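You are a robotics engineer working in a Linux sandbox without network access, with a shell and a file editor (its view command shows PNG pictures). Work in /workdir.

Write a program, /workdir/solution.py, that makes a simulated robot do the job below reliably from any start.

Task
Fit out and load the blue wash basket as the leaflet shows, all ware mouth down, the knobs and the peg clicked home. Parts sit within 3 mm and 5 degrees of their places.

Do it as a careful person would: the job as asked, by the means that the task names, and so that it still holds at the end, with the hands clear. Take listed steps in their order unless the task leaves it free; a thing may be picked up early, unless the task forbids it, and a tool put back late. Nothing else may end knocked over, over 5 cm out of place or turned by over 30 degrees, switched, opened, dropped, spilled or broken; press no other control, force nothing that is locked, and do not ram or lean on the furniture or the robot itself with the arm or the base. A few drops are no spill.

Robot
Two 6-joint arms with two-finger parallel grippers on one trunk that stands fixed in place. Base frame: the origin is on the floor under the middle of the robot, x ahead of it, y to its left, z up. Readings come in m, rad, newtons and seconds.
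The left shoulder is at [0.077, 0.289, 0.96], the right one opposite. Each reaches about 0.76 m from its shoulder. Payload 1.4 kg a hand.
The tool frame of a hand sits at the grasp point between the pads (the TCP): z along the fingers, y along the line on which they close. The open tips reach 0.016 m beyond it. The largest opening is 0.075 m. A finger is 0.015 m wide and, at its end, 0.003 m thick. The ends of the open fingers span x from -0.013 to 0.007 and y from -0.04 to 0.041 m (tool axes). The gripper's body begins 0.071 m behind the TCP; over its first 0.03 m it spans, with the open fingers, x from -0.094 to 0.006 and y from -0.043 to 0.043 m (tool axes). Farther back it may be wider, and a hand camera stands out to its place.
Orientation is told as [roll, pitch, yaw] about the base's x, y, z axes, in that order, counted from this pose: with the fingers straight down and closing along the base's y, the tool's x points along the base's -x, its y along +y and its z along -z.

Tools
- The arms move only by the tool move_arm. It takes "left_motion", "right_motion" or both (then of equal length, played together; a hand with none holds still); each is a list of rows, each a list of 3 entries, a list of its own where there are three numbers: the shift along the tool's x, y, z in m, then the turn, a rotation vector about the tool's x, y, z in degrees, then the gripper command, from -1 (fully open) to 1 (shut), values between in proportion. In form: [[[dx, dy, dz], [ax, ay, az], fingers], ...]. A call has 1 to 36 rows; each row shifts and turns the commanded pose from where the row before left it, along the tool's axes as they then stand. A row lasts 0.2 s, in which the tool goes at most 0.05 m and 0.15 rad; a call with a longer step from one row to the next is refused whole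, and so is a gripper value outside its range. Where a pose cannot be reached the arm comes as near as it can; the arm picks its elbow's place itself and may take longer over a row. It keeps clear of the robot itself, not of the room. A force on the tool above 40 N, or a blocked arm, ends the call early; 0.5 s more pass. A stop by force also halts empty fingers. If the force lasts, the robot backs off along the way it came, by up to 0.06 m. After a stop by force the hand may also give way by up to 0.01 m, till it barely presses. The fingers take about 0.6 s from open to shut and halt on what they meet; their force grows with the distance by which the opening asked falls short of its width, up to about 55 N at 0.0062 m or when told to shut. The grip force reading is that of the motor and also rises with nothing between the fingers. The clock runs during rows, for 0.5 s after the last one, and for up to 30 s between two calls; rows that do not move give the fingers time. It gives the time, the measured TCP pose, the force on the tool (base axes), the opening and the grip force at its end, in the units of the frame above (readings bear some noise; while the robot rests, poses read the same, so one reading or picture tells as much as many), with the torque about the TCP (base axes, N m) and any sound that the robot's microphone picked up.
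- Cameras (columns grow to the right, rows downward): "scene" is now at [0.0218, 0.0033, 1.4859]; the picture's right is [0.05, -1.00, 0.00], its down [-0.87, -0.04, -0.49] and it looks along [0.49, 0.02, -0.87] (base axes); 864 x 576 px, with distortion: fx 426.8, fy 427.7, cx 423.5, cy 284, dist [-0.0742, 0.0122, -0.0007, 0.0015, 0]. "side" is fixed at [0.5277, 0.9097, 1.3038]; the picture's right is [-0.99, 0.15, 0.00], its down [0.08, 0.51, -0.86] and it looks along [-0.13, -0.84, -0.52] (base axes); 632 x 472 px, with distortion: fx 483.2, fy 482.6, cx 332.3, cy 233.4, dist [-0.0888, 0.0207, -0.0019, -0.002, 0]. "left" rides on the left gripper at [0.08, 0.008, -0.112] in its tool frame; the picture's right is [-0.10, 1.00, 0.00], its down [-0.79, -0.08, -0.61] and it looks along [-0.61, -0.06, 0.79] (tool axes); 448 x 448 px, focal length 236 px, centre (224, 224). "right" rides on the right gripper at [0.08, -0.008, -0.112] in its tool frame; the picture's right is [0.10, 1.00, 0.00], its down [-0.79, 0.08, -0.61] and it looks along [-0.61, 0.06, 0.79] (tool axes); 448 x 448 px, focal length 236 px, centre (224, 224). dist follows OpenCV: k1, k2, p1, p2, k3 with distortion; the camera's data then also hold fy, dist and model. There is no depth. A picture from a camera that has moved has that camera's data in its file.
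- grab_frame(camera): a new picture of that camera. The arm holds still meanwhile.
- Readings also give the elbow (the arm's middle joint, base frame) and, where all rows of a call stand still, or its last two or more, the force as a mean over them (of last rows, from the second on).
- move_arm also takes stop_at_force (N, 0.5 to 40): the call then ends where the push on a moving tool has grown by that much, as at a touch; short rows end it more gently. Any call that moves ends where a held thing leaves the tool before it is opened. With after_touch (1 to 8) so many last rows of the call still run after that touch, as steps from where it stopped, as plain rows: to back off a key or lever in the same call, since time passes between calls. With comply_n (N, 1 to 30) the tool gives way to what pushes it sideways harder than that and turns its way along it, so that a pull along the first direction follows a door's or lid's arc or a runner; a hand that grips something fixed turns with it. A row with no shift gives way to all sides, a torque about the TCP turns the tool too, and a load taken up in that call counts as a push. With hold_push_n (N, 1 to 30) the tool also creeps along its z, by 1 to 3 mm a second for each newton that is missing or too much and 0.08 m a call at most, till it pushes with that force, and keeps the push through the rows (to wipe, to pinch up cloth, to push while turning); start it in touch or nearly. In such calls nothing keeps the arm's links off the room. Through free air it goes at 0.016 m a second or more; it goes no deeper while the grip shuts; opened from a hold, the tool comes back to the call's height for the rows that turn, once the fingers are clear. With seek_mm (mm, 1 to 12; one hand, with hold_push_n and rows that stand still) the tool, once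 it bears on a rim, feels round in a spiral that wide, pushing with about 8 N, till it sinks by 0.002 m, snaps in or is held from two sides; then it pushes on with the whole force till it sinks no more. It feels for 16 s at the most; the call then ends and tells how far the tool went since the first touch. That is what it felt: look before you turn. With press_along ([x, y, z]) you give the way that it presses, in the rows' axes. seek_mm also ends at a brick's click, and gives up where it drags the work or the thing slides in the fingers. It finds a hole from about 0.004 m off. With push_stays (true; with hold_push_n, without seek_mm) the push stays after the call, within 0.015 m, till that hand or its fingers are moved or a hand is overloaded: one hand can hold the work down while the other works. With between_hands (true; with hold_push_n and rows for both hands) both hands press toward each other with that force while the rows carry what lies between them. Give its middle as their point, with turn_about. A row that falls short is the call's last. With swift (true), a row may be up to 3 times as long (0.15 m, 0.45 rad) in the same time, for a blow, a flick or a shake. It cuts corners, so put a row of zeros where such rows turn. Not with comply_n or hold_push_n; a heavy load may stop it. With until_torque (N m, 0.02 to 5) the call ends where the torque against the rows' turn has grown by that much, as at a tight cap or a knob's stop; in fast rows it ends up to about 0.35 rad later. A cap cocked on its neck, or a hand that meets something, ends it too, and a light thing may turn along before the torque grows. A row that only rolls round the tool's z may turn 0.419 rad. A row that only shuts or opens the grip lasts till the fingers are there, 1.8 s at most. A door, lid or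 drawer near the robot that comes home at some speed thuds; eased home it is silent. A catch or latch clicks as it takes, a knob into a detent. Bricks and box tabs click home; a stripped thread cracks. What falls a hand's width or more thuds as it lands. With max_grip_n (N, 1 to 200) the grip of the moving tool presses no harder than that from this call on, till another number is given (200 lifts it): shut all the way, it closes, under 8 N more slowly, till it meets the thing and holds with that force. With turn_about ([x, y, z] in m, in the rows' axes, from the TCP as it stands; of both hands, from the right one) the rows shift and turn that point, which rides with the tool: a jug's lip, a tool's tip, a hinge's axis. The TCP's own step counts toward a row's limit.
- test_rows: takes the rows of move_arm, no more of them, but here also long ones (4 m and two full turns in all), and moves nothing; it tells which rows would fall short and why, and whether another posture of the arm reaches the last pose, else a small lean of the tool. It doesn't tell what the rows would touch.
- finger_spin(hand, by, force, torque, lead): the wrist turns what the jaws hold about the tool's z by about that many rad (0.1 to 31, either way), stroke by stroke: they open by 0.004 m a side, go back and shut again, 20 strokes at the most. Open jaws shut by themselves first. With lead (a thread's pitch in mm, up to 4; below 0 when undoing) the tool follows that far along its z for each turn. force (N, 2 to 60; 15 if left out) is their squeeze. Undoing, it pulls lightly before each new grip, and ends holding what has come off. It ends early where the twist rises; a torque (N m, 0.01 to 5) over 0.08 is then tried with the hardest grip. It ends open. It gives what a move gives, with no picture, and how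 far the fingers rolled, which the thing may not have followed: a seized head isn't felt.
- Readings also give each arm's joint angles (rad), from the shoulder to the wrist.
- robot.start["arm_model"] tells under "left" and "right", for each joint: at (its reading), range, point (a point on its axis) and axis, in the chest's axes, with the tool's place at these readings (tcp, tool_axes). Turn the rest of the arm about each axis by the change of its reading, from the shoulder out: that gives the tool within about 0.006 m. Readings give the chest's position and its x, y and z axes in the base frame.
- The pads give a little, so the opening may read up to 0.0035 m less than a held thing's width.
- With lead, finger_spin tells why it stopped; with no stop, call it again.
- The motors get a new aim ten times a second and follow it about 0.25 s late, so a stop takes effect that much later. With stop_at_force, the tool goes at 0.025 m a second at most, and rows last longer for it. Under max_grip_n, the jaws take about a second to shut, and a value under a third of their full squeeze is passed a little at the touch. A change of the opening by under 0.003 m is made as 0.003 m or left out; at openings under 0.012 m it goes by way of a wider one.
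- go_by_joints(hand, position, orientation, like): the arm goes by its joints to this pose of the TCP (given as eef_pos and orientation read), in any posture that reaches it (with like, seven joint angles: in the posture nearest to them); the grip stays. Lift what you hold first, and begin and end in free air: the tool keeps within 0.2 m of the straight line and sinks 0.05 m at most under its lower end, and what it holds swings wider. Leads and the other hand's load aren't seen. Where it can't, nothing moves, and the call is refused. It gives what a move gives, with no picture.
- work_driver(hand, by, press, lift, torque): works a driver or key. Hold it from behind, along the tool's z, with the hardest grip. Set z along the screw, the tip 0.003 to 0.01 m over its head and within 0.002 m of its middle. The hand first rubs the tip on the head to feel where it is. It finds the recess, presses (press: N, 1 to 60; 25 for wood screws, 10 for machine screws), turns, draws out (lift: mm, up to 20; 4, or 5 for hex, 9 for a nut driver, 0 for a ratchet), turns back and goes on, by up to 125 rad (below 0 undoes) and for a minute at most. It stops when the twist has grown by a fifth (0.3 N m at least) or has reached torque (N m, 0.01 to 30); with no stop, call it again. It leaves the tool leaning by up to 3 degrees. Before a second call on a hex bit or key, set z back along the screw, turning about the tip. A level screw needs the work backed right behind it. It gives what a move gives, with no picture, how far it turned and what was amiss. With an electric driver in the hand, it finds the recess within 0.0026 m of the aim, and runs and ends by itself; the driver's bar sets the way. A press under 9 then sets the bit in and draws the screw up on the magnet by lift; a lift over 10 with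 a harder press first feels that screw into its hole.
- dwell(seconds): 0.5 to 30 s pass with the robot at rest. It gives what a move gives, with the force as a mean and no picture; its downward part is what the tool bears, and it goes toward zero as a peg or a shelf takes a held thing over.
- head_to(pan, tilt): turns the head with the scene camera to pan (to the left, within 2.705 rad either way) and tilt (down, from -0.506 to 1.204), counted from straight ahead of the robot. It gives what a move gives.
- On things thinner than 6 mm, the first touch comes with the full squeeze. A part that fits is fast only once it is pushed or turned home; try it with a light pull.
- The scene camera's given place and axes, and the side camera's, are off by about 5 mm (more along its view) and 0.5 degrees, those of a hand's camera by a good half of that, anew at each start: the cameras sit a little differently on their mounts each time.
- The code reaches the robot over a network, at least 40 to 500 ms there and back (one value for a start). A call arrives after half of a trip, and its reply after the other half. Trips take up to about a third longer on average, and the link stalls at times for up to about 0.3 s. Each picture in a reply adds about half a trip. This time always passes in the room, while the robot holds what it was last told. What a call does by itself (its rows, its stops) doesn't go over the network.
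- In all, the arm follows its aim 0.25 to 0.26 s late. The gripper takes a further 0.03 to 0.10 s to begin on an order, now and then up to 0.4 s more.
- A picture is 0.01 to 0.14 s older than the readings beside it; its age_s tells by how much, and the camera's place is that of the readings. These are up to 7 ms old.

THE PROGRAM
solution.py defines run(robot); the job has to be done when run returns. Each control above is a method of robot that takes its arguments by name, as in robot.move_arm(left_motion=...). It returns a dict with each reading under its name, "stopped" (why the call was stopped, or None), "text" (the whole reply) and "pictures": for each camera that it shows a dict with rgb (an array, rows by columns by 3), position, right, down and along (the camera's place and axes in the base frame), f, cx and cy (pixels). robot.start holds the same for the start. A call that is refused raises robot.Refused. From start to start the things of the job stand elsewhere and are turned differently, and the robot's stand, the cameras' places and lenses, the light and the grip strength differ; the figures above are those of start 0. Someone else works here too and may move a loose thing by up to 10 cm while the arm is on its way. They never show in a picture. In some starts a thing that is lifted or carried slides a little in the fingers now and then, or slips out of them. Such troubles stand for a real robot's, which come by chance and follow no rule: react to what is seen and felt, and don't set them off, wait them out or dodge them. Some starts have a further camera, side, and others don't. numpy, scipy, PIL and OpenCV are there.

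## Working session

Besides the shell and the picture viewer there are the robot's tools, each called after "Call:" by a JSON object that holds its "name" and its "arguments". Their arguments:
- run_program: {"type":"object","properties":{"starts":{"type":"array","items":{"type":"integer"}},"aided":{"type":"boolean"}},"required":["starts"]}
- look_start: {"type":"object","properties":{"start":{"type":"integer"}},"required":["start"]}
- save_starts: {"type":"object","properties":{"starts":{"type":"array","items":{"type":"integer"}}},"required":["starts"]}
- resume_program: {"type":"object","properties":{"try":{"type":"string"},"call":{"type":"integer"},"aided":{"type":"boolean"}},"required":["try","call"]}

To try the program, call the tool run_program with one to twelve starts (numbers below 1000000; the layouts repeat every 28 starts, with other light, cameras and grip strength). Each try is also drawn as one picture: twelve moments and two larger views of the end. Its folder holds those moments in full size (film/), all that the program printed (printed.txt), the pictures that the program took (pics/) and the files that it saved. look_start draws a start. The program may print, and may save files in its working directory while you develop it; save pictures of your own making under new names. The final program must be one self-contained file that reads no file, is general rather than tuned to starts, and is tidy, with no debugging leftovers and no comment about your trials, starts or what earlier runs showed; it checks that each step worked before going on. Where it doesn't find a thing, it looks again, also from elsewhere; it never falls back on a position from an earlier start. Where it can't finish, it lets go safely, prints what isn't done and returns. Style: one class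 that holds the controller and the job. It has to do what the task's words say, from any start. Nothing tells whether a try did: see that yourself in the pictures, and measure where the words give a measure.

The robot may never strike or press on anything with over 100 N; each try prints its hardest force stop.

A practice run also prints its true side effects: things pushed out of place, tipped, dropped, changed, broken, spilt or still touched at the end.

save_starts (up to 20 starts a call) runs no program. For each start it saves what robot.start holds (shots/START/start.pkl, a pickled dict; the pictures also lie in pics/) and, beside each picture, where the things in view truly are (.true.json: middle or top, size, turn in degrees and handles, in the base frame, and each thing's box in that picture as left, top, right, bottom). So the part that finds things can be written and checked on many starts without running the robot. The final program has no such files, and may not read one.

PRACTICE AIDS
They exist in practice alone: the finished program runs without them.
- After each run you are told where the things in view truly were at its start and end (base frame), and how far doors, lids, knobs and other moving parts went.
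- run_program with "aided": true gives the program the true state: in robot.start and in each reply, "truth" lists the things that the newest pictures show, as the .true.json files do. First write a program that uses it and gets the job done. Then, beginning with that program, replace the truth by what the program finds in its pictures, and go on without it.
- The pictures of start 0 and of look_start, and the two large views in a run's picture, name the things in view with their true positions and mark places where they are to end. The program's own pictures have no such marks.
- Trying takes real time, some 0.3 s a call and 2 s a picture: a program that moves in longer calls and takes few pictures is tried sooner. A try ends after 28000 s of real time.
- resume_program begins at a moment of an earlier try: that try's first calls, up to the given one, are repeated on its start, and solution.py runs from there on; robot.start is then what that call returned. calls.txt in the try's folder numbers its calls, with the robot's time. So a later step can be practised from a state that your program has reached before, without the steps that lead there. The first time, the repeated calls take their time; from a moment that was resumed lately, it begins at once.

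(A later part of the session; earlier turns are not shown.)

```bash
cd /workdir; ls; ls runs | tail -30; wc -l src/*; cat src/a_geom.py src/b_shape.py src/c_models.py
```

```text
__pycache__
build.sh
dev
dev.sh
kin.py
mont.py
pics
rect.py
runs
shots
solution.py
src
start0
v
009_start2
009_start7
010_start2
011_start2
012_start2
013_start29
013_start30
013_start31
013_start32
013_start36
013_start37
014_start57
014_start58
014_start59
014_start60
014_start64
014_start65
015_start58
016_start104
016_start105
016_start84
016_start86
016_start87
016_start88
016_start89
016_start91
016_start93
016_start96
016_start97
016_start99
  142 src/a_geom.py
   97 src/b_shape.py
  177 src/c_models.py
  200 src/d_vision.py
  188 src/e_find.py
  242 src/f_control.py
  125 src/g_plan.py
  265 src/h_look.py
  357 src/i_job.py
 1793 total
"""Fits out and loads the wash basket: peg, dividers, ware mouth down, hold-down grid and lock knobs."""
from contextlib import suppress
from itertools import chain, count, islice, product
from types import SimpleNamespace as Record

import cv2
import numpy as np
from scipy.spatial.transform import Rotation

# ---------------------------------------------------------------- poses

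TABLE = 0.74
UP = np.array([0.0, 0.0, 1.0])
FINGERS_DOWN = np.diag([-1.0, 1.0, -1.0])
SIDE = {"left": 1, "right": -1}
OTHER = {"left": "right", "right": "left"}
rad = np.radians


def rx(a):
    return np.array([[1, 0, 0], [0, np.cos(a), -np.sin(a)], [0, np.sin(a), np.cos(a)]])


def ry(a):
    return np.array([[np.cos(a), 0, np.sin(a)], [0, 1, 0], [-np.sin(a), 0, np.cos(a)]])


def rz(a):
    return np.array([[np.cos(a), -np.sin(a), 0], [np.sin(a), np.cos(a), 0], [0, 0, 1]])


def pose(place=(0, 0, 0), turn=None):
    T = np.eye(4)
    T[:3, 3] = place
    if turn is not None:
        T[:3, :3] = turn
    return T


def inv(T):
    return pose(-T[:3, :3].T @ T[:3, 3], T[:3, :3].T)


def apply(T, points):
    return np.asarray(points) @ T[:3, :3].T + T[:3, 3]


def shifted(T, by):
    return pose(T[:3, 3] + by, T[:3, :3])


def to_pose(x):
    return pose(x[:3], cv2.Rodrigues(np.array(x[3:], float))[0])


def to_vector(T):
    return np.r_[T[:3, 3], Rotation.from_matrix(T[:3, :3]).as_rotvec()]


def yaw_of(T):
    return np.arctan2(T[1, 0], T[0, 0])


def wrap(a, period=2 * np.pi):
    return (a + period / 2) % period - period / 2


def unit(v):
    return v / (np.linalg.norm(v, axis=-1, keepdims=True) + 1e-12)


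def tool_axes(yaw, tilt=0.0):
    """Tool axes with the fingers down; a positive tilt lowers the camera's side."""
    return rz(yaw) @ ry(-tilt) @ FINGERS_DOWN


def level_path(a, b):
    """Poses that slide and turn from a to b on the table, in small steps."""
    shift, turn = (b - a)[:3, 3], wrap(yaw_of(b) - yaw_of(a))
    n = int(max(np.linalg.norm(shift) / 0.012, abs(turn) / 0.07) + 0.8)
    return [pose(a[:3, 3] + shift * (i + 1) / n, rz(yaw_of(a) + turn * (i + 1) / n)) for i in range(n)]


def spread_out(points, gap):
    kept = []
    for point in points:
        if all(np.linalg.norm(point - other) > gap for other in kept):
            kept.append(point)
    return kept


# ---------------------------------------------------------------- arm kinematics

JOINT_LOW = np.array([-2.5, -1.53, 0.3, -1.535, 0.035, -2.059])
JOINT_HIGH = np.array([2.5, 2.059, 3.05, 1.535, 3.1, 2.059])
UPPER_ARM, FOREARM, WRIST = 0.264, np.array([0.245, 0, 0.06]), 0.074
WRIST_TO_TCP = np.array([-0.044, 0, -0.1663])


def links(hand, q):
    """The places of shoulder, elbow, wrist and wrist pivot, and the tool's pose."""
    s = SIDE[hand]
    plane = rz(-s * q[0])
    shoulder = np.array([0.06, 0.3 * s, 0.96]) + plane @ [0.02, 0, 0]
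    elbow = shoulder + plane @ ry(q[1]) @ [0, 0, UPPER_ARM]
    wrist = elbow + plane @ ry(q[1] + q[2] - np.pi / 2) @ FOREARM
    turn = plane @ ry(q[1] + q[2] + q[3] - np.pi)
    pivot = wrist - WRIST * turn[:, 2]
    turn = turn @ rx(s * (q[4] - np.pi / 2)) @ rz(s * q[5])
    return shoulder, elbow, wrist, pivot, pose(pivot + turn @ WRIST_TO_TCP, turn @ FINGERS_DOWN)


def forward(hand, q):
    return links(hand, q)[-1]


def joint_path(a, b, step=0.085):
    """Joint angles from a to b, by that many rad a row at the most, easing out and in."""
    most = np.abs((b - a) * [1, 1, 0.8, 0.7, 0.7, 0.65]).max()
    n = int(most / step) + 1
    return [a + (b - a) * share for share in [0.3 / n, *np.arange(1, n) / n, 1 - 0.3 / n, 1]] if most > 0.002 else [b]


def inverse(hand, T):
    """The six joint angles for a tool pose, or None when it is out of reach."""
    s = SIDE[hand]
    turn = T[:3, :3] @ FINGERS_DOWN
    w = T[:3, 3] - turn @ WRIST_TO_TCP - [0.06, 0.3 * s, 0.96]
    azimuth = np.arctan2(w[1], w[0])
    M = rz(-azimuth) @ turn
    pitch = np.arctan2(M[0, 2], M[2, 2])
    r, z = np.hypot(w[0], w[1]) - 0.02 + WRIST * np.sin(pitch), w[2] + WRIST * np.cos(pitch)
    fore = np.linalg.norm(FOREARM)
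    cosine = (r * r + z * z - UPPER_ARM**2 - fore**2) / (2 * UPPER_ARM * fore)
    if abs(cosine) > 1:
        return None
    bend = np.arccos(cosine)
    shoulder = np.arctan2(r, z) - np.arctan2(fore * np.sin(bend), UPPER_ARM + fore * cosine)
    elbow = bend + np.arctan2(FOREARM[2], FOREARM[0])
    return np.array([-s * azimuth, shoulder, elbow, pitch + np.pi - shoulder - elbow,
                     np.pi / 2 - s * np.arcsin(np.clip(M[1, 2], -1, 1)), s * np.arctan2(M[1, 0], M[1, 1])])


# ---------------------------------------------------------------- shapes
# A box is (x0, x1, y0, y1, z0, z1), a round is (x, y, z0, z1, r0, r1) and an
# edge point is (place, tangent, outward direction), all in the thing's frame.


def line_edges(a, b, outward, n):
    a, b = np.array(a, float), np.array(b, float)
    t = (np.arange(n)[:, None] + 0.5) / n
    return np.c_[a + t * (b - a), np.tile(unit(b - a), (n, 1)), np.tile(outward, (n, 1))]


def frame_edges(x0, x1, y0, y1, z, nx, ny, sign=1):
    return np.vstack([line_edges([x0, y0, z], [x1, y0, z], [0, -sign, 0], nx),
                      line_edges([x0, y1, z], [x1, y1, z], [0, sign, 0], nx),
                      line_edges([x0, y0, z], [x0, y1, z], [-sign, 0, 0], ny),
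                      line_edges([x1, y0, z], [x1, y1, z], [sign, 0, 0], ny)])


def circle(n):
    a = np.arange(n) * 2 * np.pi / n
    return np.c_[np.cos(a), np.sin(a), 0 * a]


def box_corners(b):
    return np.array([[x, y, z] for x in b[:2] for y in b[2:4] for z in b[4:]], float)


def round_corners(r, n=40):
    return np.vstack([circle(n) * r[4] + [r[0], r[1], r[2]], circle(n) * r[5] + [r[0], r[1], r[3]]])


def shape(colour, boxes=(), rounds=(), hulls=None, edges=()):
    if hulls is None:
        hulls = [box_corners(b) for b in boxes] + [round_corners(r) for r in rounds]
    return Record(colour=colour, boxes=np.array(boxes, float).reshape(-1, 6), hulls=hulls,
                  rounds=np.array(rounds, float).reshape(-1, 6), edges=np.vstack([np.zeros((0, 9)), *edges]),
                  size=np.abs(np.vstack(hulls)).max(0) + 0.02)


def surface(form):
    """Points all over a shape."""
    boxes = [list(product(*(np.linspace(a, b, int((b - a) / 0.022) + 2) for a, b in zip(box[::2], box[1::2]))))
             for box in form.boxes]
    return np.vstack(boxes + [round_corners(r, 8) for r in form.rounds])


def hidden(eye, points, solids):
    """Which of the points cannot be seen from the eye because one of the (shape, pose) is between."""
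    out = np.zeros(len(points), bool)
    for form, T in solids:
        p = apply(inv(T), points)
        d = apply(inv(T), eye) - p + 1e-9
        near = 0.001 / np.linalg.norm(d, axis=1)
        for b in form.boxes:
            t0, t1 = (b[0::2] - p) / d, (b[1::2] - p) / d
            out |= np.minimum(np.maximum(t0, t1).min(1), 1) > np.maximum(np.minimum(t0, t1).max(1), 0) + near
        for x, y, z0, z1, r0, r1 in form.rounds:
            t0, t1, o = (z0 - p[:, 2]) / d[:, 2], (z1 - p[:, 2]) / d[:, 2], p[:, :2] - [x, y]
            a = (d[:, :2] ** 2).sum(1)
            mid = -(o * d[:, :2]).sum(1) / a
            half = np.sqrt(np.maximum(mid**2 - ((o * o).sum(1) - max(r0, r1) ** 2) / a, 0))
            out |= (np.minimum(np.minimum(np.maximum(t0, t1), mid + half), 1)
                    > np.maximum(np.maximum(np.minimum(t0, t1), mid - half), 0) + near)
    return out


def gaps(spheres, solids):
    """For each set of spheres (x, y, z, radius), how far it stays from the solids."""
    return (distance(spheres[..., :3].reshape(-1, 3), solids).reshape(spheres.shape[:2]) - spheres[..., 3]).min(1)


def sphere_gaps(spheres, others):
    """For each set of spheres, how far it stays from the other spheres."""
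    apart = np.linalg.norm(spheres[:, :, None, :3] - others[:, :3], axis=-1)
    return (apart - spheres[:, :, None, 3] - others[:, 3]).min((1, 2))


def distance(points, solids):
    """The distance of each point from the nearest of the (shape, pose), up to 0.1 m; negative inside."""
    out = np.full(len(points), 0.1)
    for form, T in solids:
        p = apply(inv(T), points)
        near = np.flatnonzero((np.abs(p) < form.size + 0.06).all(1))
        p, least = p[near], out[near]
        for b in form.boxes:
            d = np.maximum(b[0::2] - p, p - b[1::2])
            least = np.minimum(least, np.linalg.norm(np.maximum(d, 0), axis=1) + np.minimum(d.max(1), 0))
        for x, y, z0, z1, r0, r1 in form.rounds:
            side = np.hypot(p[:, 0] - x, p[:, 1] - y) - np.interp(p[:, 2], [z0, z1], [r0, r1])
            end = np.maximum(z0 - p[:, 2], p[:, 2] - z1)
            least = np.minimum(least, np.hypot(np.maximum(side, 0), np.maximum(end, 0))
                               + np.minimum(np.maximum(side, end), 0))
        out[near] = least
    return out



# ---------------------------------------------------------------- the hand

CAMERA_IN_TOOL = {
    hand: pose([0.0801, 0.0079 * s, -0.1119 - 0.0007 * s], Rotation.from_matrix(
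        [[-0.0976 * s, -0.7871, -0.6091], [0.9952, -0.0772 * s, -0.0597 * s], [0, -0.612, 0.7908]]).as_matrix())
    for hand, s in SIDE.items()}
FULL_OPENING = 0.075
PAD = np.array([-0.0005, 0, 0.009])
# Sections of a finger from the tip up: z, x of the back edge, x of the front edge, thickness.
FINGER = [(0.0169, 0.0035, 0.0036, 0.0034), (0.007, -0.0126, 0.0055, 0.0037), (-0.003, -0.0213, 0.0055, 0.0055),
          (-0.013, -0.0292, 0.0055, 0.0074), (-0.03, -0.043, 0.0055, 0.0148), (-0.061, -0.0716, 0.0055, 0.0275)]


def finger_hulls(opening):
    sections = []
    for z, back, front, thickness in FINGER:
        gap = 0.04 * max(0, 0.007 - z)
        sections.append(np.array([[back, gap, z], [front, thickness, z], [min(front, 0.004), gap, z]]))
    return [(np.vstack(pair) + [0, opening / 2, 0]) * [1, s, 1]
            for s in (1, -1) for pair in zip(sections, sections[1:])]


FINGER_LEVELS = np.arange(0.016, -0.06, -0.0033)
FINGER_SPHERES = 6 * len(FINGER_LEVELS)


def hand_spheres(hand, opening):
    """Spheres (x, y, z, radius) that stand for the fingers, the gripper's body and the camera."""
    table = np.array(FINGER[::-1])
    sections = zip(FINGER_LEVELS, *(np.interp(FINGER_LEVELS, table[:, 0], table[:, i]) for i in (1, 2, 3)))
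    spheres = [(x, s * (opening / 2 + y), z, 0.001) for z, back, front, thickness in sections for s in (1, -1)
               for x, y in ((back, 0.001), (front, 0.001), (front, thickness))]
    spheres += [(x, y, -0.083, 0.016) for x in (-0.082, -0.044, -0.006) for y in (-0.032, 0, 0.032)]
    spheres += [(-0.044, 0, z, 0.036) for z in (-0.115, -0.15, -0.18)]
    spheres += [(x, 0, -0.125, 0.015) for x in (0.01, 0.035, 0.06)] + [(0.088, 0.008 * SIDE[hand], -0.128, 0.018)]
    return np.array(spheres)


def hand_shape(opening):
    """Boxes that stand for the hand where it blocks a view."""
    fingers = [(back, 0.0055, *sorted((s * opening / 2, s * (opening / 2 + thickness))), z0, z1) for s in (1, -1)
               for z0, z1, back, thickness in ((-0.003, 0.014, -0.012, 0.004), (-0.03, -0.003, -0.034, 0.01),
                                               (-0.071, -0.03, -0.062, 0.022))]
    return shape("dark", fingers + [(-0.094, 0.006, -0.043, 0.043, -0.22, -0.071), (0, 0.105, -0.026, 0.026, -0.145, -0.11)])


def arm_spheres(hand, q):
    """Spheres round the wrist's motors and the forearm, in the base frame."""
    _, elbow, wrist, pivot, T = links(hand, q)
    outward = rz(-SIDE[hand] * q[5]).T @ [1, 0, 0] @ (T[:3, :3] @ FINGERS_DOWN).T
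    return np.array([[*wrist, 0.05], [*(wrist + elbow) / 2, 0.055], [*(pivot + 0.06 * outward), 0.04],
                     [*(pivot + 0.06 * outward + 0.6 * (wrist - pivot)), 0.04]])


# ---------------------------------------------------------------- the things
# The basket's frame lies on the table under its middle, x toward a handle, the socket at -y.

FLOOR, RIM, HANDLE_TOP, STUD_TOP = 0.0075, 0.0455, 0.0785, 0.099
INNER, OUTER, POST, HOLE_PITCH = 0.0975, 0.1015, 0.1115, 0.01322
WALLS = [(INNER, OUTER, -OUTER, OUTER, 0, RIM), (-OUTER, -INNER, -OUTER, OUTER, 0, RIM),
         (-OUTER, OUTER, INNER, OUTER, 0, RIM), (-OUTER, OUTER, -OUTER, -INNER, 0, RIM)]
HANDLES = [(0.1017, 0.1213, -0.04, 0.04, 0, HANDLE_TOP), (-0.1213, -0.1017, -0.04, 0.04, 0, HANDLE_TOP)]
BASKET = shape(
    "blue", WALLS + HANDLES + [(-INNER, INNER, -INNER, INNER, 0, FLOOR)],
    [(POST, 0, 0, STUD_TOP, 0.004, 0.004), (-POST, 0, 0, STUD_TOP, 0.004, 0.004), (0, -POST, 0, RIM, 0.01, 0.01)],
    [box_corners(b) for b in HANDLES + [(-OUTER, OUTER, -OUTER, OUTER, 0.0035, RIM)]],
    [frame_edges(x - 0.0038, x + 0.0038, y - 0.0038, y + 0.0038, FLOOR, 1, 1, -1)
     for x in np.arange(-7, 8) * HOLE_PITCH for y in np.arange(-7, 8) * HOLE_PITCH])
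BASKET_TOP_EDGES = np.vstack([frame_edges(-OUTER, OUTER, -OUTER, OUTER, RIM, 40, 40),
                              frame_edges(-INNER, INNER, -INNER, INNER, RIM, 40, 40, -1)]
                             + [frame_edges(*b[:4], HANDLE_TOP, 5, 16) for b in HANDLES])
BASKET_FOOT = np.vstack([frame_edges(*b[:4], 0.004, n, n)[:, :3] for b, n in zip([(-OUTER, OUTER) * 2] + HANDLES, (16, 5, 5))]
                        + [box_corners((-OUTER, OUTER, -OUTER, OUTER, 0.004, 0.004)), 0.01 * circle(8) + [0, -POST, 0.004]])

# The trays' frames lie on the table under the middle of the ware and of the dividers.
TRAY_TOP, WARE_PITCH = 0.008, 0.083
WARE_TRAY = shape("white", [(-0.198, 0.126, -0.126, 0.126, 0, TRAY_TOP)])
RACK_TRAY = shape("white", [(-0.073, 0.256, -0.13, 0.13, 0, TRAY_TOP)])
PEG_HOLDER = shape("white", rounds=[(-0.164, -0.085, 0, 0.023, 0.01, 0.01)])
RAILS = shape("white", [(-0.06, 0.06, y - 0.008, y + 0.008, 0, 0.02) for y in (-0.073, 0.073)])

# Room that the hands keep out of: the table, the robot's stand and, from the ware tray, the leaflet and the wall.
TABLE_TOP = (shape("grey", [(0, 2, -2, 2, 0, TABLE)]), np.eye(4))
STAND = (shape("grey", [(-0.4, 0.2, -0.6, 0.6, 0, 0.905)]), np.eye(4))
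BACKDROP = shape("grey", [(0.135, 0.5, -0.15, 0.45, 0, 0.3), (-0.6, 0.5, -0.6, -0.33, 0, 0.8)])

# A part's frame lies in its middle (the peg's in the middle of its head), z up as it is to end.
CELL = 0.065


def turned_shape(colour, heights, radii, middle):
    return shape(colour, rounds=[(0, 0, z0 - middle, z1 - middle, r0, r1)
                                 for z0, z1, r0, r1 in zip(heights, heights[1:], radii, radii[1:])])


def divider_shape(colour, slots):
    """A plate with two slots in its upper (slots = 1) or lower edge."""
    def plate(corners):
        return np.array([[x, y, z * slots] for x, z in corners for y in (-0.0015, 0.0015)])

    hulls = [plate([(-0.095, -0.019), (0.095, -0.019), (0.097, -0.017), (-0.097, -0.017), (0.097, 0), (-0.097, 0)])]
    for a, b in ((-0.097, -0.0347), (-0.0305, 0.0305), (0.0347, 0.097)):
        hulls.append(plate([(a, -0.01), (b, -0.01), (a, 0.014), (b, 0.014), (a + 0.0025, 0.019), (b - 0.0025, 0.019)]))
    return shape(colour, [(-0.097, 0.097, -0.0015, 0.0015, -0.019, 0.019)], hulls=hulls)


GRID_PITCH = np.array([0.0195, 0.0214])
GRID_HOLES = [frame_edges(x - 0.0072, x + 0.0072, y - 0.0081, y + 0.0081, -0.009, 2, 2, -1)
              for x in np.arange(-4.5, 5) * GRID_PITCH[0] for y in np.arange(-3.5, 4) * GRID_PITCH[1]]
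GRID_BORDER = [line_edges([a * x0, b * y0, -0.009], [a * x1, b * y1, -0.009], [a * ox, b * oy, 0], n)
               for a in (1, -1) for b in (1, -1)
               for x0, y0, x1, y1, ox, oy, n in ((0, 0.088, 0.1, 0.088, 0, 1, 16), (0.1, 0.035, 0.1, 0.088, 1, 0, 9),
                                                 (0.1, 0.035, 0.1225, 0.035, 0, 1, 5),
                                                 (0.1225, 0, 0.1225, 0.035, 1, 0, 8))]
GRID_SHAPE = shape("grey", [(-0.1, 0.1, -0.088, 0.088, -0.013, -0.009), (-0.1225, 0.1225, -0.035, 0.035, -0.013, -0.009),
                            (-0.03, 0.03, -0.006, 0.006, -0.009, 0.013)], edges=GRID_HOLES + GRID_BORDER)


def grasp(height, tilt, along=0.0, yaw=0.0):
    """The tool's pose in a part's frame, with the pads at that height and so far along it toward the camera."""
    return pose(turn=rz(yaw)) @ pose([-along, 0, height], tool_axes(0, rad(tilt))) @ pose(-PAD)


def make_kind(name, form, grip_at, width, squeeze, entry, places, turn=0.0):
    """A sort of part: where and how hard it is gripped, and how far above its place it starts to engage."""
    corners, is_round = np.vstack(form.hulls), len(form.rounds) > 0
    if is_round:
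        tilts = [-135, -120, -105, -90, -75, -60, -52, -46, -40, -30, -20, -10, 0,
                 10, 18, 25, 31, 36, 40, 43, 46, 52, 56, 60, 64, 75, 90, 105, 120, 135]
        grasps = [(grasp(grip_at * np.sign(90 - abs(tilt)), tilt), width) for tilt in tilts]
        low, high = corners[:, 2].min(), corners[:, 2].max()
        grasps += [(pose([0, 0, (low + high) / 2], rx(s * np.pi / 2)) @ grasp(0, 0), high - low) for s in (1, -1)]
    else:
        along = 0.02 if width < 0.005 else 0.0
        grasps = [(grasp(grip_at, tilt, along), width) for tilt in (-10, 0, 10, 18, 25, 31, 36, 40)]
        if form is GRID_SHAPE:
            grasps += [(grasp(grip_at, tilt, yaw=np.pi / 2), 0.06) for tilt in (0, 10, 18, 25, 31, 36, 40)]
    below = -corners[:, 2].min()
    feet = np.array([[x, 0, -below] for x in ([0] if is_round else corners[:, 0].max() * np.array([-1, 1]))])
    return Record(name=name, form=form, corners=corners, below=below, feet=feet, surface=surface(form),
                  round=is_round,
                  grasps=grasps, spins=np.array([pose(turn=rz(rad(a))) for a in range(0, 360, 10 if is_round else 180)]),
                  leeway=0.011 if width < 0.025 else 0.014, squeeze=squeeze, entry=entry, places=[pose([x, y, z + below], rz(turn)) for x, y, z in places])


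def ware_row(y):
    return [(x, y, FLOOR) for x in (-CELL, 0, CELL)]


PEG = make_kind("peg", turned_shape("purple", [0, 0.0015, 0.013, 0.0131, 0.028, 0.031],
                                    [0.0026, 0.0038, 0.0038, 0.01, 0.01, 0.008], 0.022),
                0.002, 0.02, 40, 0.013, [(0, -POST, RIM - 0.013)])
LOWER = make_kind("lower divider", divider_shape("orange", 1), 0.009, 0.003, 20, 0.038,
                  [(0, CELL / 2, FLOOR), (0, -CELL / 2, FLOOR)])
UPPER = make_kind("upper divider", divider_shape("yellow", -1), 0.009, 0.003, 20, 0.038,
                  [(-CELL / 2, 0, FLOOR), (CELL / 2, 0, FLOOR)], np.pi / 2)
SAUCE_POT = make_kind("sauce pot", turned_shape("steel", [0, 0.003, 0.058, 0.062], [0.0262, 0.0246, 0.0201, 0.018], 0.031),
                      0.018, 0.042, 14, 0.038, ware_row(CELL))
TASTING_CUP = make_kind("tasting cup", turned_shape("red", [0, 0.064, 0.066], [0.0241, 0.0182, 0.0174], 0.033),
                        0.019, 0.039, 12, 0.038, ware_row(0))
MILK_POT = make_kind("milk pot", turned_shape("green", [0, 0.008, 0.02, 0.04, 0.056, 0.061],
                                              [0.0243, 0.0213, 0.0223, 0.0225, 0.0216, 0.0181], 0.0305),
                     0.017, 0.044, 14, 0.038, ware_row(-CELL))
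GRID = make_kind("grid", GRID_SHAPE, 0.003, 0.012, 45, STUD_TOP - HANDLE_TOP, [(0, 0, HANDLE_TOP)])
KNOB = make_kind("knob", turned_shape("dark", [0, 0.015, 0.018, 0.02], [0.0114, 0.0114, 0.0104, 0.006], 0.01),
                 0.0025, 0.022, 45, STUD_TOP - HANDLE_TOP - 0.004,
                 [(-POST, 0, HANDLE_TOP + 0.004), (POST, 0, HANDLE_TOP + 0.004)])
WARE, DIVIDERS, PUSH_FITS = (SAUCE_POT, TASTING_CUP, MILK_POT), (LOWER, UPPER), (PEG, KNOB)
STEPS = (PEG, *DIVIDERS, *WARE, GRID, KNOB)


# Ways to take hold of the basket, by a wall or by the end of a handle, each with the opening that it needs.
BASKET_GRASPS = [(pose(turn=rz(side * np.pi / 2)) @ pose([along * s, out, 0], rz(way)) @ grasp(height, tilt, 0.007), opening)
                 for sides, along, out, height, opening in ((range(4), 0.066, INNER + 0.002, RIM - 0.013, 0.021),
                                                            ((1, 3), 0.034, POST, HANDLE_TOP - 0.01, 0.033))
                 for side, s, way, tilt in product(sides, (1, -1), (0, np.pi), (0, 15, 30))]
```

```bash
cd /workdir; cat src/d_vision.py src/e_find.py
```

```text
# ---------------------------------------------------------------- pictures

CONTRAST = {"blue": lambda r, g, b: b - r, "orange": lambda r, g, b: r - 0.8 * g - 0.2 * b,
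            "yellow": lambda r, g, b: g - b, "red": lambda r, g, b: r - g, "green": lambda r, g, b: g - r,
            "purple": lambda r, g, b: 70 * np.log((np.minimum(r, b) + 8) / (g + 8)),
            "dark": lambda r, g, b: -40 * np.log(8 + np.maximum(g, b)), "white": lambda r, g, b: (r + g) / 2}
HUES = {"blue": (205, 240), "orange": (11, 32), "yellow": (36, 62), "red": (-12, 10), "green": (105, 165),
        "purple": (262, 315)}


def make_view(picture):
    """A picture as a white-balanced pinhole view, with the camera's pose as it was read."""
    rgb, f = picture["rgb"].astype(np.float32), picture["f"]
    K = np.array([[f, 0, picture["cx"] - 0.5], [0, f, picture["cy"] - 0.5], [0, 0, 1]])
    valid = np.ones(rgb.shape[:2], np.uint8)
    if "dist" in picture:
        lens = K.copy()
        lens[1, 1] = picture.get("fy", f)
        maps = cv2.initUndistortRectifyMap(lens, np.array(picture["dist"]), None, K, rgb.shape[1::-1], cv2.CV_32FC1)
        rgb = cv2.remap(rgb, *maps, cv2.INTER_CUBIC).clip(0, 255)
    valid[:2], valid[-2:], valid[:, :2], valid[:, -2:] = 0, 0, 0, 0
    some = rgb[::6, ::6].reshape(-1, 3)
    grey = some[(some.min(1) > 0.7 * some.max(1)) & (some.min(1) > 60) & (some.max(1) < 240)]
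    if len(grey) > 50:
        rgb /= np.median(grey / grey.mean(1, keepdims=True), axis=0).astype(np.float32)
    axes = Rotation.from_matrix(np.array([picture[k] for k in ("right", "down", "along")]).T).as_matrix()
    return Record(rgb=rgb, f=f, centre=K[:2, 2], T=pose(picture["position"], axes), valid=valid, cache={})


def project(view, T, points):
    """The pixels of points given in the frame T."""
    p = apply(inv(view.T) @ T, points)
    return view.centre + view.f * p[..., :2] / np.maximum(p[..., 2:], 0.01)


def on_plane(view, pixels, z):
    """Where the rays through the pixels meet the level plane at height z."""
    xy = (np.asarray(pixels, float) - view.centre) / view.f
    rays = np.concatenate([xy, np.ones_like(xy[..., :1])], -1) @ view.T[:3, :3].T
    return view.T[:3, 3] + rays * (z - view.T[2, 3]) / np.minimum(rays[..., 2:], -1e-3)


def sample(image, pixels, border=cv2.BORDER_REPLICATE):
    flat = pixels.reshape(-1, 2).astype(np.float32)
    padded = np.vstack([flat, np.zeros((256 - len(flat) % 256, 2), np.float32)]).reshape(-1, 256, 2)
    values = cv2.remap(image, padded, None, cv2.INTER_LINEAR, borderMode=border)
    return values.reshape((-1,) + image.shape[2:])[:len(flat)].reshape(pixels.shape[:-1] + image.shape[2:])


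def is_valid(view, pixels):
    return sample(view.valid, pixels, cv2.BORDER_CONSTANT) > 0


def contrast(view, colour):
    """A picture in which things of that colour are bright; for steel and grey, all three channels."""
    if colour not in view.cache:
        image = cv2.GaussianBlur(view.rgb, (0, 0), 0.6)
        view.cache[colour] = CONTRAST[colour](*cv2.split(image)) if colour in CONTRAST else image
    return view.cache[colour]


def colour_mask(view, colour):
    if "hsv" not in view.cache:
        view.cache["hsv"] = cv2.cvtColor(cv2.GaussianBlur(view.rgb, (0, 0), 0.7), cv2.COLOR_RGB2HSV)
    hue, saturation, value = cv2.split(view.cache["hsv"])
    coloured = (saturation > 0.42) & (saturation * value > 16)
    if colour in HUES:
        low, high = HUES[colour]
        return (coloured & ((hue - low) % 360 < high - low)).astype(np.uint8)
    if colour != "dark":
        return (~coloured).astype(np.uint8)
    size = int(0.045 * view.f / (view.T[2, 3] - TABLE)) | 1
    around = cv2.morphologyEx(cv2.blur(value, (5, 5)), cv2.MORPH_CLOSE, np.ones((size, size)))
    return (~coloured & (value < 0.6 * around) & (value < 0.6 * np.percentile(value[::8, ::8], 85))).astype(np.uint8)


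def fill_hull(image, pixels, value):
    hull = cv2.convexHull(np.clip(pixels, -2000, 3000).astype(np.float32))
    cv2.fillConvexPoly(image, np.round(hull * 16).astype(np.int32), value, cv2.LINE_8, 4)


def without(view, hulls, T, border=1):
    """The view with the silhouette of those convex pieces left out."""
    covered = np.zeros_like(view.valid)
    for corners in hulls:
        if apply(inv(view.T) @ T, corners)[:, 2].min() > 0.01:
            fill_hull(covered, project(view, T, corners), 1)
    return Record(**{**vars(view), "valid": view.valid * (1 - cv2.dilate(covered, np.ones((3, 3)), iterations=border))})


def without_spheres(view, spheres):
    valid = view.valid.copy()
    for (x, y, z), radius in zip(apply(inv(view.T), spheres[:, :3]), spheres[:, 3]):
        if z > 0.05:
            cv2.circle(valid, (view.centre + view.f * np.array([x, y]) / z).astype(int), int(view.f * radius / z) + 1, 0, -1)
    return Record(**{**vars(view), "valid": valid})


def outline(view, hulls, T, spacing=4.0):
    """Points on the silhouette of a union of convex pieces, and its outward normals in the picture."""
    rings = []
    for corners in hulls:
        pixels = project(view, T, corners)
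        order = cv2.convexHull(pixels.astype(np.float32), returnPoints=False)[:, 0]
        step = np.roll(pixels[order], -1, 0) - pixels[order]
        rings.append((corners[order], pixels[order], step, unit(np.c_[step[:, 1], -step[:, 0]])))
    points, normals = [], []
    for ring in rings:
        corners, pixels, step, normal = ring
        run = np.r_[0, np.cumsum(np.linalg.norm(step, axis=1) + 1e-9)]
        at = np.linspace(0, run[-1], int(np.clip(run[-1] / spacing, 24, 300)), endpoint=False)
        i = np.searchsorted(run, at, "right") - 1
        t = ((at - run[i]) / (run[i + 1] - run[i]))[:, None]
        beyond = pixels[i] + t * step[i] + 0.4 * normal[i]
        free = np.ones(len(at), bool)
        for other in rings:
            if other is not ring:
                free &= (beyond @ other[3].T - (other[1] * other[3]).sum(1)).max(1) > 0
        points.append((corners[i] + t * (np.roll(corners, -1, 0)[i] - corners[i]))[free])
        normals.append(normal[i][free])
    return np.vstack(points), np.vstack(normals)


def edge_normals(view, edges, T):
    pixels = project(view, T, edges[:, :3])
    along = project(view, T, edges[:, :3] + 1e-4 * edges[:, 3:6]) - pixels
    outward = project(view, T, edges[:, :3] + 1e-4 * edges[:, 6:]) - pixels
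    normals = unit(np.c_[along[:, 1], -along[:, 0]])
    return edges[:, :3], normals * np.sign((normals * outward).sum(1))[:, None]


def find_edges(view, image, pixels, normals, reach):
    """How far along each normal the image falls (or, in colour, changes) most steeply, and how steeply."""
    step = max(0.5, reach / 16)
    s = np.arange(-reach - 2 * step, reach + 2.1 * step, step)
    line = pixels[:, None] + s[:, None] * normals[:, None]
    values = sample(image, line)
    fall = values[:, :-2] - values[:, 2:]
    if image.ndim == 3:
        fall = np.linalg.norm(fall, axis=2)
    fall, s = fall * is_valid(view, line)[:, 1:-1], s[1:-1]
    peaks = (fall[:, 1:-1] >= fall[:, :-2]) & (fall[:, 1:-1] > fall[:, 2:])
    k = (fall[:, 1:-1] * peaks * np.exp(-0.5 * (s[1:-1] / reach) ** 2)).argmax(1) + 1
    i = np.arange(len(k))
    a, b, c = fall[i, k - 1], fall[i, k], fall[i, k + 1]
    between = np.clip(0.5 * (a - c) / np.minimum(a - 2 * b + c, -1e-6), -1, 1)
    return s[k] + step * between, np.maximum(b, 0) * peaks[i, k - 1]


def doubt(shift, turn, T=None):
    """A pose's covariance from its spread along and about its own axes or, with T, those that T is given in."""
    axes = np.eye(6) if T is None else np.kron(np.eye(2), T[:3, :3].T)
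    return axes @ np.diag(np.r_[np.ones(3) * shift, np.ones(3) * turn] ** 2) @ axes.T


def moved_doubt(covariance, T):
    """The covariance of a pose that is fixed to an uncertain one, which lies at T as seen from it."""
    lever = np.kron(np.eye(2), T[:3, :3])
    lever[:3, 3:] = np.cross(T[:3, 3], T[:3, :3].T).T
    return lever @ covariance @ lever.T


def fit_edges(view, image, model, T, covariance, reaches, solids=(), prior=None, strong=20.0):
    """Moves the pose T till the model's edge points lie on the image's edges.

    model(T) gives the points and their normals; the covariance tells how far the pose may lie from the prior.
    Blur makes things look a little swollen or shrunk, so that is fitted too. The result holds the pose,
    the information that the image gave, and the share of the edges found.
    """
    prior, weight, swell = T if prior is None else prior, np.linalg.inv(covariance), 0.0
    result = Record(T=T, score=0.0, count=0, information=np.zeros((6, 6)))
    for reach in reaches:
        points, normals = model(T)
        pixels = project(view, T, points)
        seen = is_valid(view, pixels) & (apply(inv(view.T) @ T, points)[:, 2] > 0.02)
        seen[seen] = ~hidden(view.T[:3, 3], apply(T, points[seen]), solids)
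        if seen.sum() < 8:
            return result
        points, normals, pixels = points[seen], normals[seen], pixels[seen]
        offset, strength = find_edges(view, image, pixels, normals, reach)
        target, trust = pixels + offset[:, None] * normals, np.clip(strength / strong, 0, 1) ** 2
        noise = 0.35 + 0.12 * reach
        for scale in (4 * noise, 2 * noise, noise, noise):
            C = inv(view.T) @ T
            p = apply(C, points)
            error = ((target - project(view, T, points)) * normals).sum(1)
            g = np.c_[normals, -(normals * p[:, :2]).sum(1) / p[:, 2]] * view.f / p[:, 2:] @ C[:3, :3]
            J = np.c_[g, np.cross(points, g)]
            w = trust / (1 + ((error - swell) / scale) ** 2) ** 2 / noise**2 * min(0.5, 150 / len(points))
            share = w / (w.sum() + 1 / 0.4**2)
            weighted = (J - share @ J) * w[:, None]
            information = J.T @ weighted
            step = np.linalg.solve(information + weight, weighted.T @ error - weight @ to_vector(inv(prior) @ T))
            T, swell = T @ to_pose(step), share @ (error - J @ step)
        found = np.sqrt(trust) * np.exp(-0.5 * ((error - np.clip(swell, -0.5, 0.5)) / (1.5 * noise)) ** 2)
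        result = Record(T=T, score=found.mean(), count=found.sum(), information=information,
                        pixels=pixels, normals=normals, found=found, swell=swell)
    return result


def visible_edges(view, edges, form):
    """A model for fit_edges: those of the edges that the thing itself does not hide."""
    def model(T):
        return edge_normals(view, edges[~hidden(view.T[:3, 3], apply(T, edges[:, :3]), [(form, T)])], T)
    return model


def fit_basket(view, T, covariance, solids=(), coarse=False):
    """The basket's pose from its silhouette (if coarse), then its rim and handles, then the floor's holes."""
    start = T
    if coarse:
        size = int(0.016 * view.f / np.linalg.norm(view.T[:3, 3] - T[:3, 3])) | 1
        mask = cv2.morphologyEx(colour_mask(view, "blue"), cv2.MORPH_CLOSE,
                                cv2.getStructuringElement(cv2.MORPH_ELLIPSE, (size, size)))
        T = fit_edges(view, cv2.GaussianBlur(100 * mask.astype(np.float32), (0, 0), size / 10),
                      lambda T: outline(view, BASKET.hulls, T), T, covariance,
                      [3 * size, 2 * size, size, 0.6 * size, 0.3 * size + 1], solids).T
    image = contrast(view, "blue")
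    rim = fit_edges(view, image, visible_edges(view, BASKET_TOP_EDGES, BASKET), T, covariance, [7, 5, 3], solids, start)
    fit = fit_edges(view, image, visible_edges(view, np.vstack([BASKET.edges, BASKET_TOP_EDGES]), BASKET), rim.T,
                    covariance, [4, 3, 2, 2], solids, start)
    fit.rim = rim.score
    return fit


def find_basket(view, like=None):
    """The basket's pose from the scene camera, or None. Which way round it is goes by the socket, or is like that."""
    mask = cv2.morphologyEx(colour_mask(view, "blue"), cv2.MORPH_CLOSE, np.ones((5, 5)))
    n, _, stats, middles = cv2.connectedComponentsWithStats(mask)
    fits = []
    for i in 1 + np.argsort(-stats[1:, 4])[:2]:
        if stats[i, 4] > 1500:
            middle = on_plane(view, middles[i], TABLE + 0.025)
            fits += [fit_basket(view, pose([*middle[:2], TABLE], rz(turn)),
                                doubt([0.03, 0.03, 0.002], [0.004, 0.004, 0.4]), coarse=True)
                     for turn in rad(np.arange(0, 180, 18))]
    best = max(fits, key=lambda fit: fit.count, default=None)
    if best is None or best.score < 0.15:
        return None
    T = pose([*best.T[:2, 3], TABLE], rz(yaw_of(best.T)))
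    right_way = socket_evidence(view, best.T) > 0 if like is None else T[:3, 0] @ like[:3, 0] > 0
    return T if right_way else T @ pose(turn=rz(np.pi))


def socket_evidence(view, T):
    """Above zero when the white ring with its dark hole shows where the pose puts it, not opposite."""
    image, values = contrast(view, "white"), []
    for y in (-POST, POST):
        middles = np.array([[dx, y + dy, RIM] for dx in (-0.002, 0, 0.002) for dy in (-0.002, 0, 0.002)])
        ring = sample(image, project(view, T, middles[:, None] + 0.0075 * circle(12)))
        hole = sample(image, project(view, T, middles[:, None] + 0.002 * circle(4))).mean(1)
        values.append((np.percentile(ring, 20, axis=1) - hole).max())
    return values[0] - values[1]


def attitudes(kind, fallen):
    """The ways in which a part can rest on a level surface: as it is to end and, if fallen, others."""
    if not kind.round:
        turns = [rz(a) for a in rad(np.arange(0, 180, 3))]
        return turns + [turn @ rx(np.pi / 2) for turn in turns] * fallen
    return [np.eye(3)] + ([rx(np.pi)] + [rz(a) @ ry(np.pi / 2) for a in rad(np.arange(0, 360, 20))]) * fallen


def resting_height(kind, turn):
    """The height of a part's middle over the surface that it rests on; the peg lies on its head or stands in its holder."""
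    if kind is PEG and turn[2, 2] > -0.8:
        return 0.024 if turn[2, 2] > 0.8 else 0.01
    return -(kind.corners @ turn[2]).min()


def scan(view, kind, turns, support, allowed):
    """Slides the part's silhouette over the picture; gives (score, pose) for its best places, best first."""
    mask = colour_mask(view, kind.form.colour)
    soft = cv2.GaussianBlur(mask.astype(np.float32), (0, 0), 0.7)
    pixel = (view.T[2, 3] - TABLE) / view.f
    stride = max(1, int(0.003 / pixel + 0.5)) if kind.form.colour != "steel" else max(2, int(0.003 / pixel))
    spots = np.argwhere((cv2.dilate(mask, np.ones((3, 3))) * view.valid)[::stride, ::stride])[:, ::-1] * float(stride)
    spots = spots[allowed(on_plane(view, spots, TABLE + TRAY_TOP + kind.below))]
    tiles, found = (spots // 48) @ [1, 100], []
    for tile in np.unique(tiles):
        at = spots[tiles == tile]
        ground = support(on_plane(view, at.mean(0), TABLE + TRAY_TOP + kind.below))
        for turn in turns:
            z = ground + resting_height(kind, turn)
            T = pose(on_plane(view, at.mean(0), z), turn)
            points, normals = outline(view, kind.form.hulls, T, 0.008 / pixel)
            rim = (project(view, T, points) - at.mean(0))[::1 + len(points) // 60]
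            step = normals[::1 + len(points) // 60] * max(1.0, 0.7 * stride)
            inner, outer = at[:, None] + rim - step, at[:, None] + rim + step
            seen = is_valid(view, outer)
            if kind.form.colour == "steel":
                image = contrast(view, "steel")
                edge = np.minimum(np.linalg.norm(sample(image, inner) - sample(image, outer), axis=2) / 40, 1)
                edge *= sample(soft, inner)
            else:
                edge = sample(soft, inner) - sample(soft, outer)
            body = sample(soft, at[:, None] + 0.6 * rim)
            score = (edge * seen).sum(1) / (seen.sum(1) + 0.2 * (~seen).sum(1)) * (0.3 + 0.7 * body.mean(1))
            for i in np.argsort(-score)[:1 if len(turns) > 2 else 4]:
                found.append((score[i], pose(on_plane(view, at[i], z), turn)))
    return sorted(found, key=lambda f: -f[0])


def fit_part(view, kind, T, covariance, reach, solids=()):
    """Refines a part's pose from up to reach pixels away."""
    reaches, colour = [r for r in (24, 16, 11, 7, 4.5) if r <= reach] + [3], kind.form.colour
    fit = Record(T=T)
    if kind is GRID:
        edges = kind.form.edges
        for stage in (reaches, [3, 2, 2]):
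            bars = edges[:, :3] - 0.0025 * edges[:, 6:]
            pixels = project(view, fit.T, bars)
            pixels = pixels[is_valid(view, pixels) & ~hidden(view.T[:3, 3], apply(fit.T, bars), solids)]
            grey = np.median(sample(view.rgb, pixels), axis=0) if len(pixels) else 0
            image = -np.sqrt(((contrast(view, "grey") - grey) ** 2).sum(2) + 25)
            fit = fit_edges(view, image, visible_edges(view, edges, kind.form), fit.T, covariance, stage, solids, T, 14)
    else:
        for stage, image in ((reaches, colour), ([2.5, 2], "steel" if kind.round else colour)):
            fit = fit_edges(view, contrast(view, image), lambda T: outline(view, kind.form.hulls, T, 2.5), fit.T,
                            covariance, stage, solids, T, 14)
    fit.prior, fit.covariance = covariance, np.linalg.inv(np.linalg.inv(covariance) + fit.information)
    return fit


def colour_share(view, kind, fit):
    """How well the inside of a fitted outline has the part's colour, from 0 to 1."""
    if kind is GRID or not fit.count:
        return 1.0
    inside = fit.pixels - fit.normals * (3 if kind.round else 1.2) * min(1, 0.3 / (view.T[2, 3] - TABLE) + 0.2)
    inside = inside[is_valid(view, inside)]
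    return min(1, 1.4 * sample(colour_mask(view, kind.form.colour), inside).sum() / max(1, len(inside)))


def track_part(view, kind, T, covariance, loose, solids=()):
    """The best fit near the expected pose or, when one is clearly better, as far off as loose allows."""
    best = None
    for reach, share in ((7, 0), (11, 0.25), (24, 1)):
        fit = fit_part(view, kind, T, covariance + share * loose, reach, solids)
        fit.score *= 0.5 + 0.5 * colour_share(view, kind, fit)
        if best is None or fit.score > best.score + 0.15 and fit.count > best.count + 6:
            best = fit
        if best.score > 0.7:
            break
    return best


def find_part(view, kind, support, allowed, known=(), fallen=False):
    """Fits of a part of that kind that rests where allowed says and is none of the known solids, best first."""
    colour, height = kind.form.colour, view.T[2, 3] - TABLE
    for form, T in known:
        if form.colour == colour or colour not in HUES and form.colour in ("grey", "dark", "steel"):
            view = without(view, form.hulls, T)
    guesses = scan_grid(view, allowed) if kind is GRID else scan(view, kind, attitudes(kind, fallen), support, allowed)
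    fits, tried, lean = [], [], 0.25 if fallen and height < 0.4 else 0.02
    for score, T in guesses:
        if len(tried) > 4 + 8 * fallen or score < 0.2:
            break
        if all(np.linalg.norm(T[:3, 3] - other[:3, 3]) > 0.012 or T[:3, 2] @ other[:3, 2] < 0.85 for other in tried):
            tried.append(T)
            fit = fit_part(view, kind, T, doubt([0.006, 0.006, 0.003], [lean, lean, 0.2], T), 3 + 1.2 / height, known)
            fit.score *= colour_share(view, kind, fit)
            fit.rank = fit.score * score
            fits.append(fit)
    return sorted((fit for fit in fits if fit.score > 0.3), key=lambda fit: -fit.rank)


def scan_grid(view, allowed):
    """Matches the grid's pattern of edges with a view of the table from above; gives (score, pose)."""
    cell, z = 0.002, TABLE + TRAY_TOP + 0.004
    ground = np.stack(np.meshgrid(np.arange(0.1, 1.0, cell), np.arange(-0.45, 0.85, cell), [z], indexing="ij"), -1)[:, :, 0]
    wanted = allowed(ground.reshape(-1, 3)).reshape(ground.shape[:2])
    pixels = project(view, np.eye(4), ground)
    top = sample(contrast(view, "white"), pixels)
    energy = np.sqrt(np.hypot(cv2.Sobel(top, -1, 1, 0, ksize=1), cv2.Sobel(top, -1, 0, 1, ksize=1)))
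    energy *= sample(colour_mask(view, "grey") * view.valid, pixels, cv2.BORDER_CONSTANT)
    edges, found = GRID_SHAPE.edges, []
    marks = np.vstack([edges[:, :3] + t * edges[:, 3:6] for t in (-0.003, -0.001, 0.001, 0.003)])
    for angle in rad(np.arange(0, 180, 3)):
        template = np.zeros((151, 151), np.float32)
        template[tuple(np.round((marks @ rz(angle).T)[:, :2] / cell + 75).astype(int).T)] = 1
        match = cv2.matchTemplate(energy, cv2.GaussianBlur(template, (0, 0), 0.7), cv2.TM_CCOEFF_NORMED)
        match *= wanted[75:-75, 75:-75] * (match == cv2.dilate(match, np.ones((7, 7))))
        for i in np.argsort(-match, axis=None)[:3]:
            row, column = np.unravel_index(i, match.shape)
            found.append((match[row, column], pose(ground[row + 75, column + 75] + 0.009 * UP, rz(angle))))
    return sorted(found, key=lambda f: -f[0])
```

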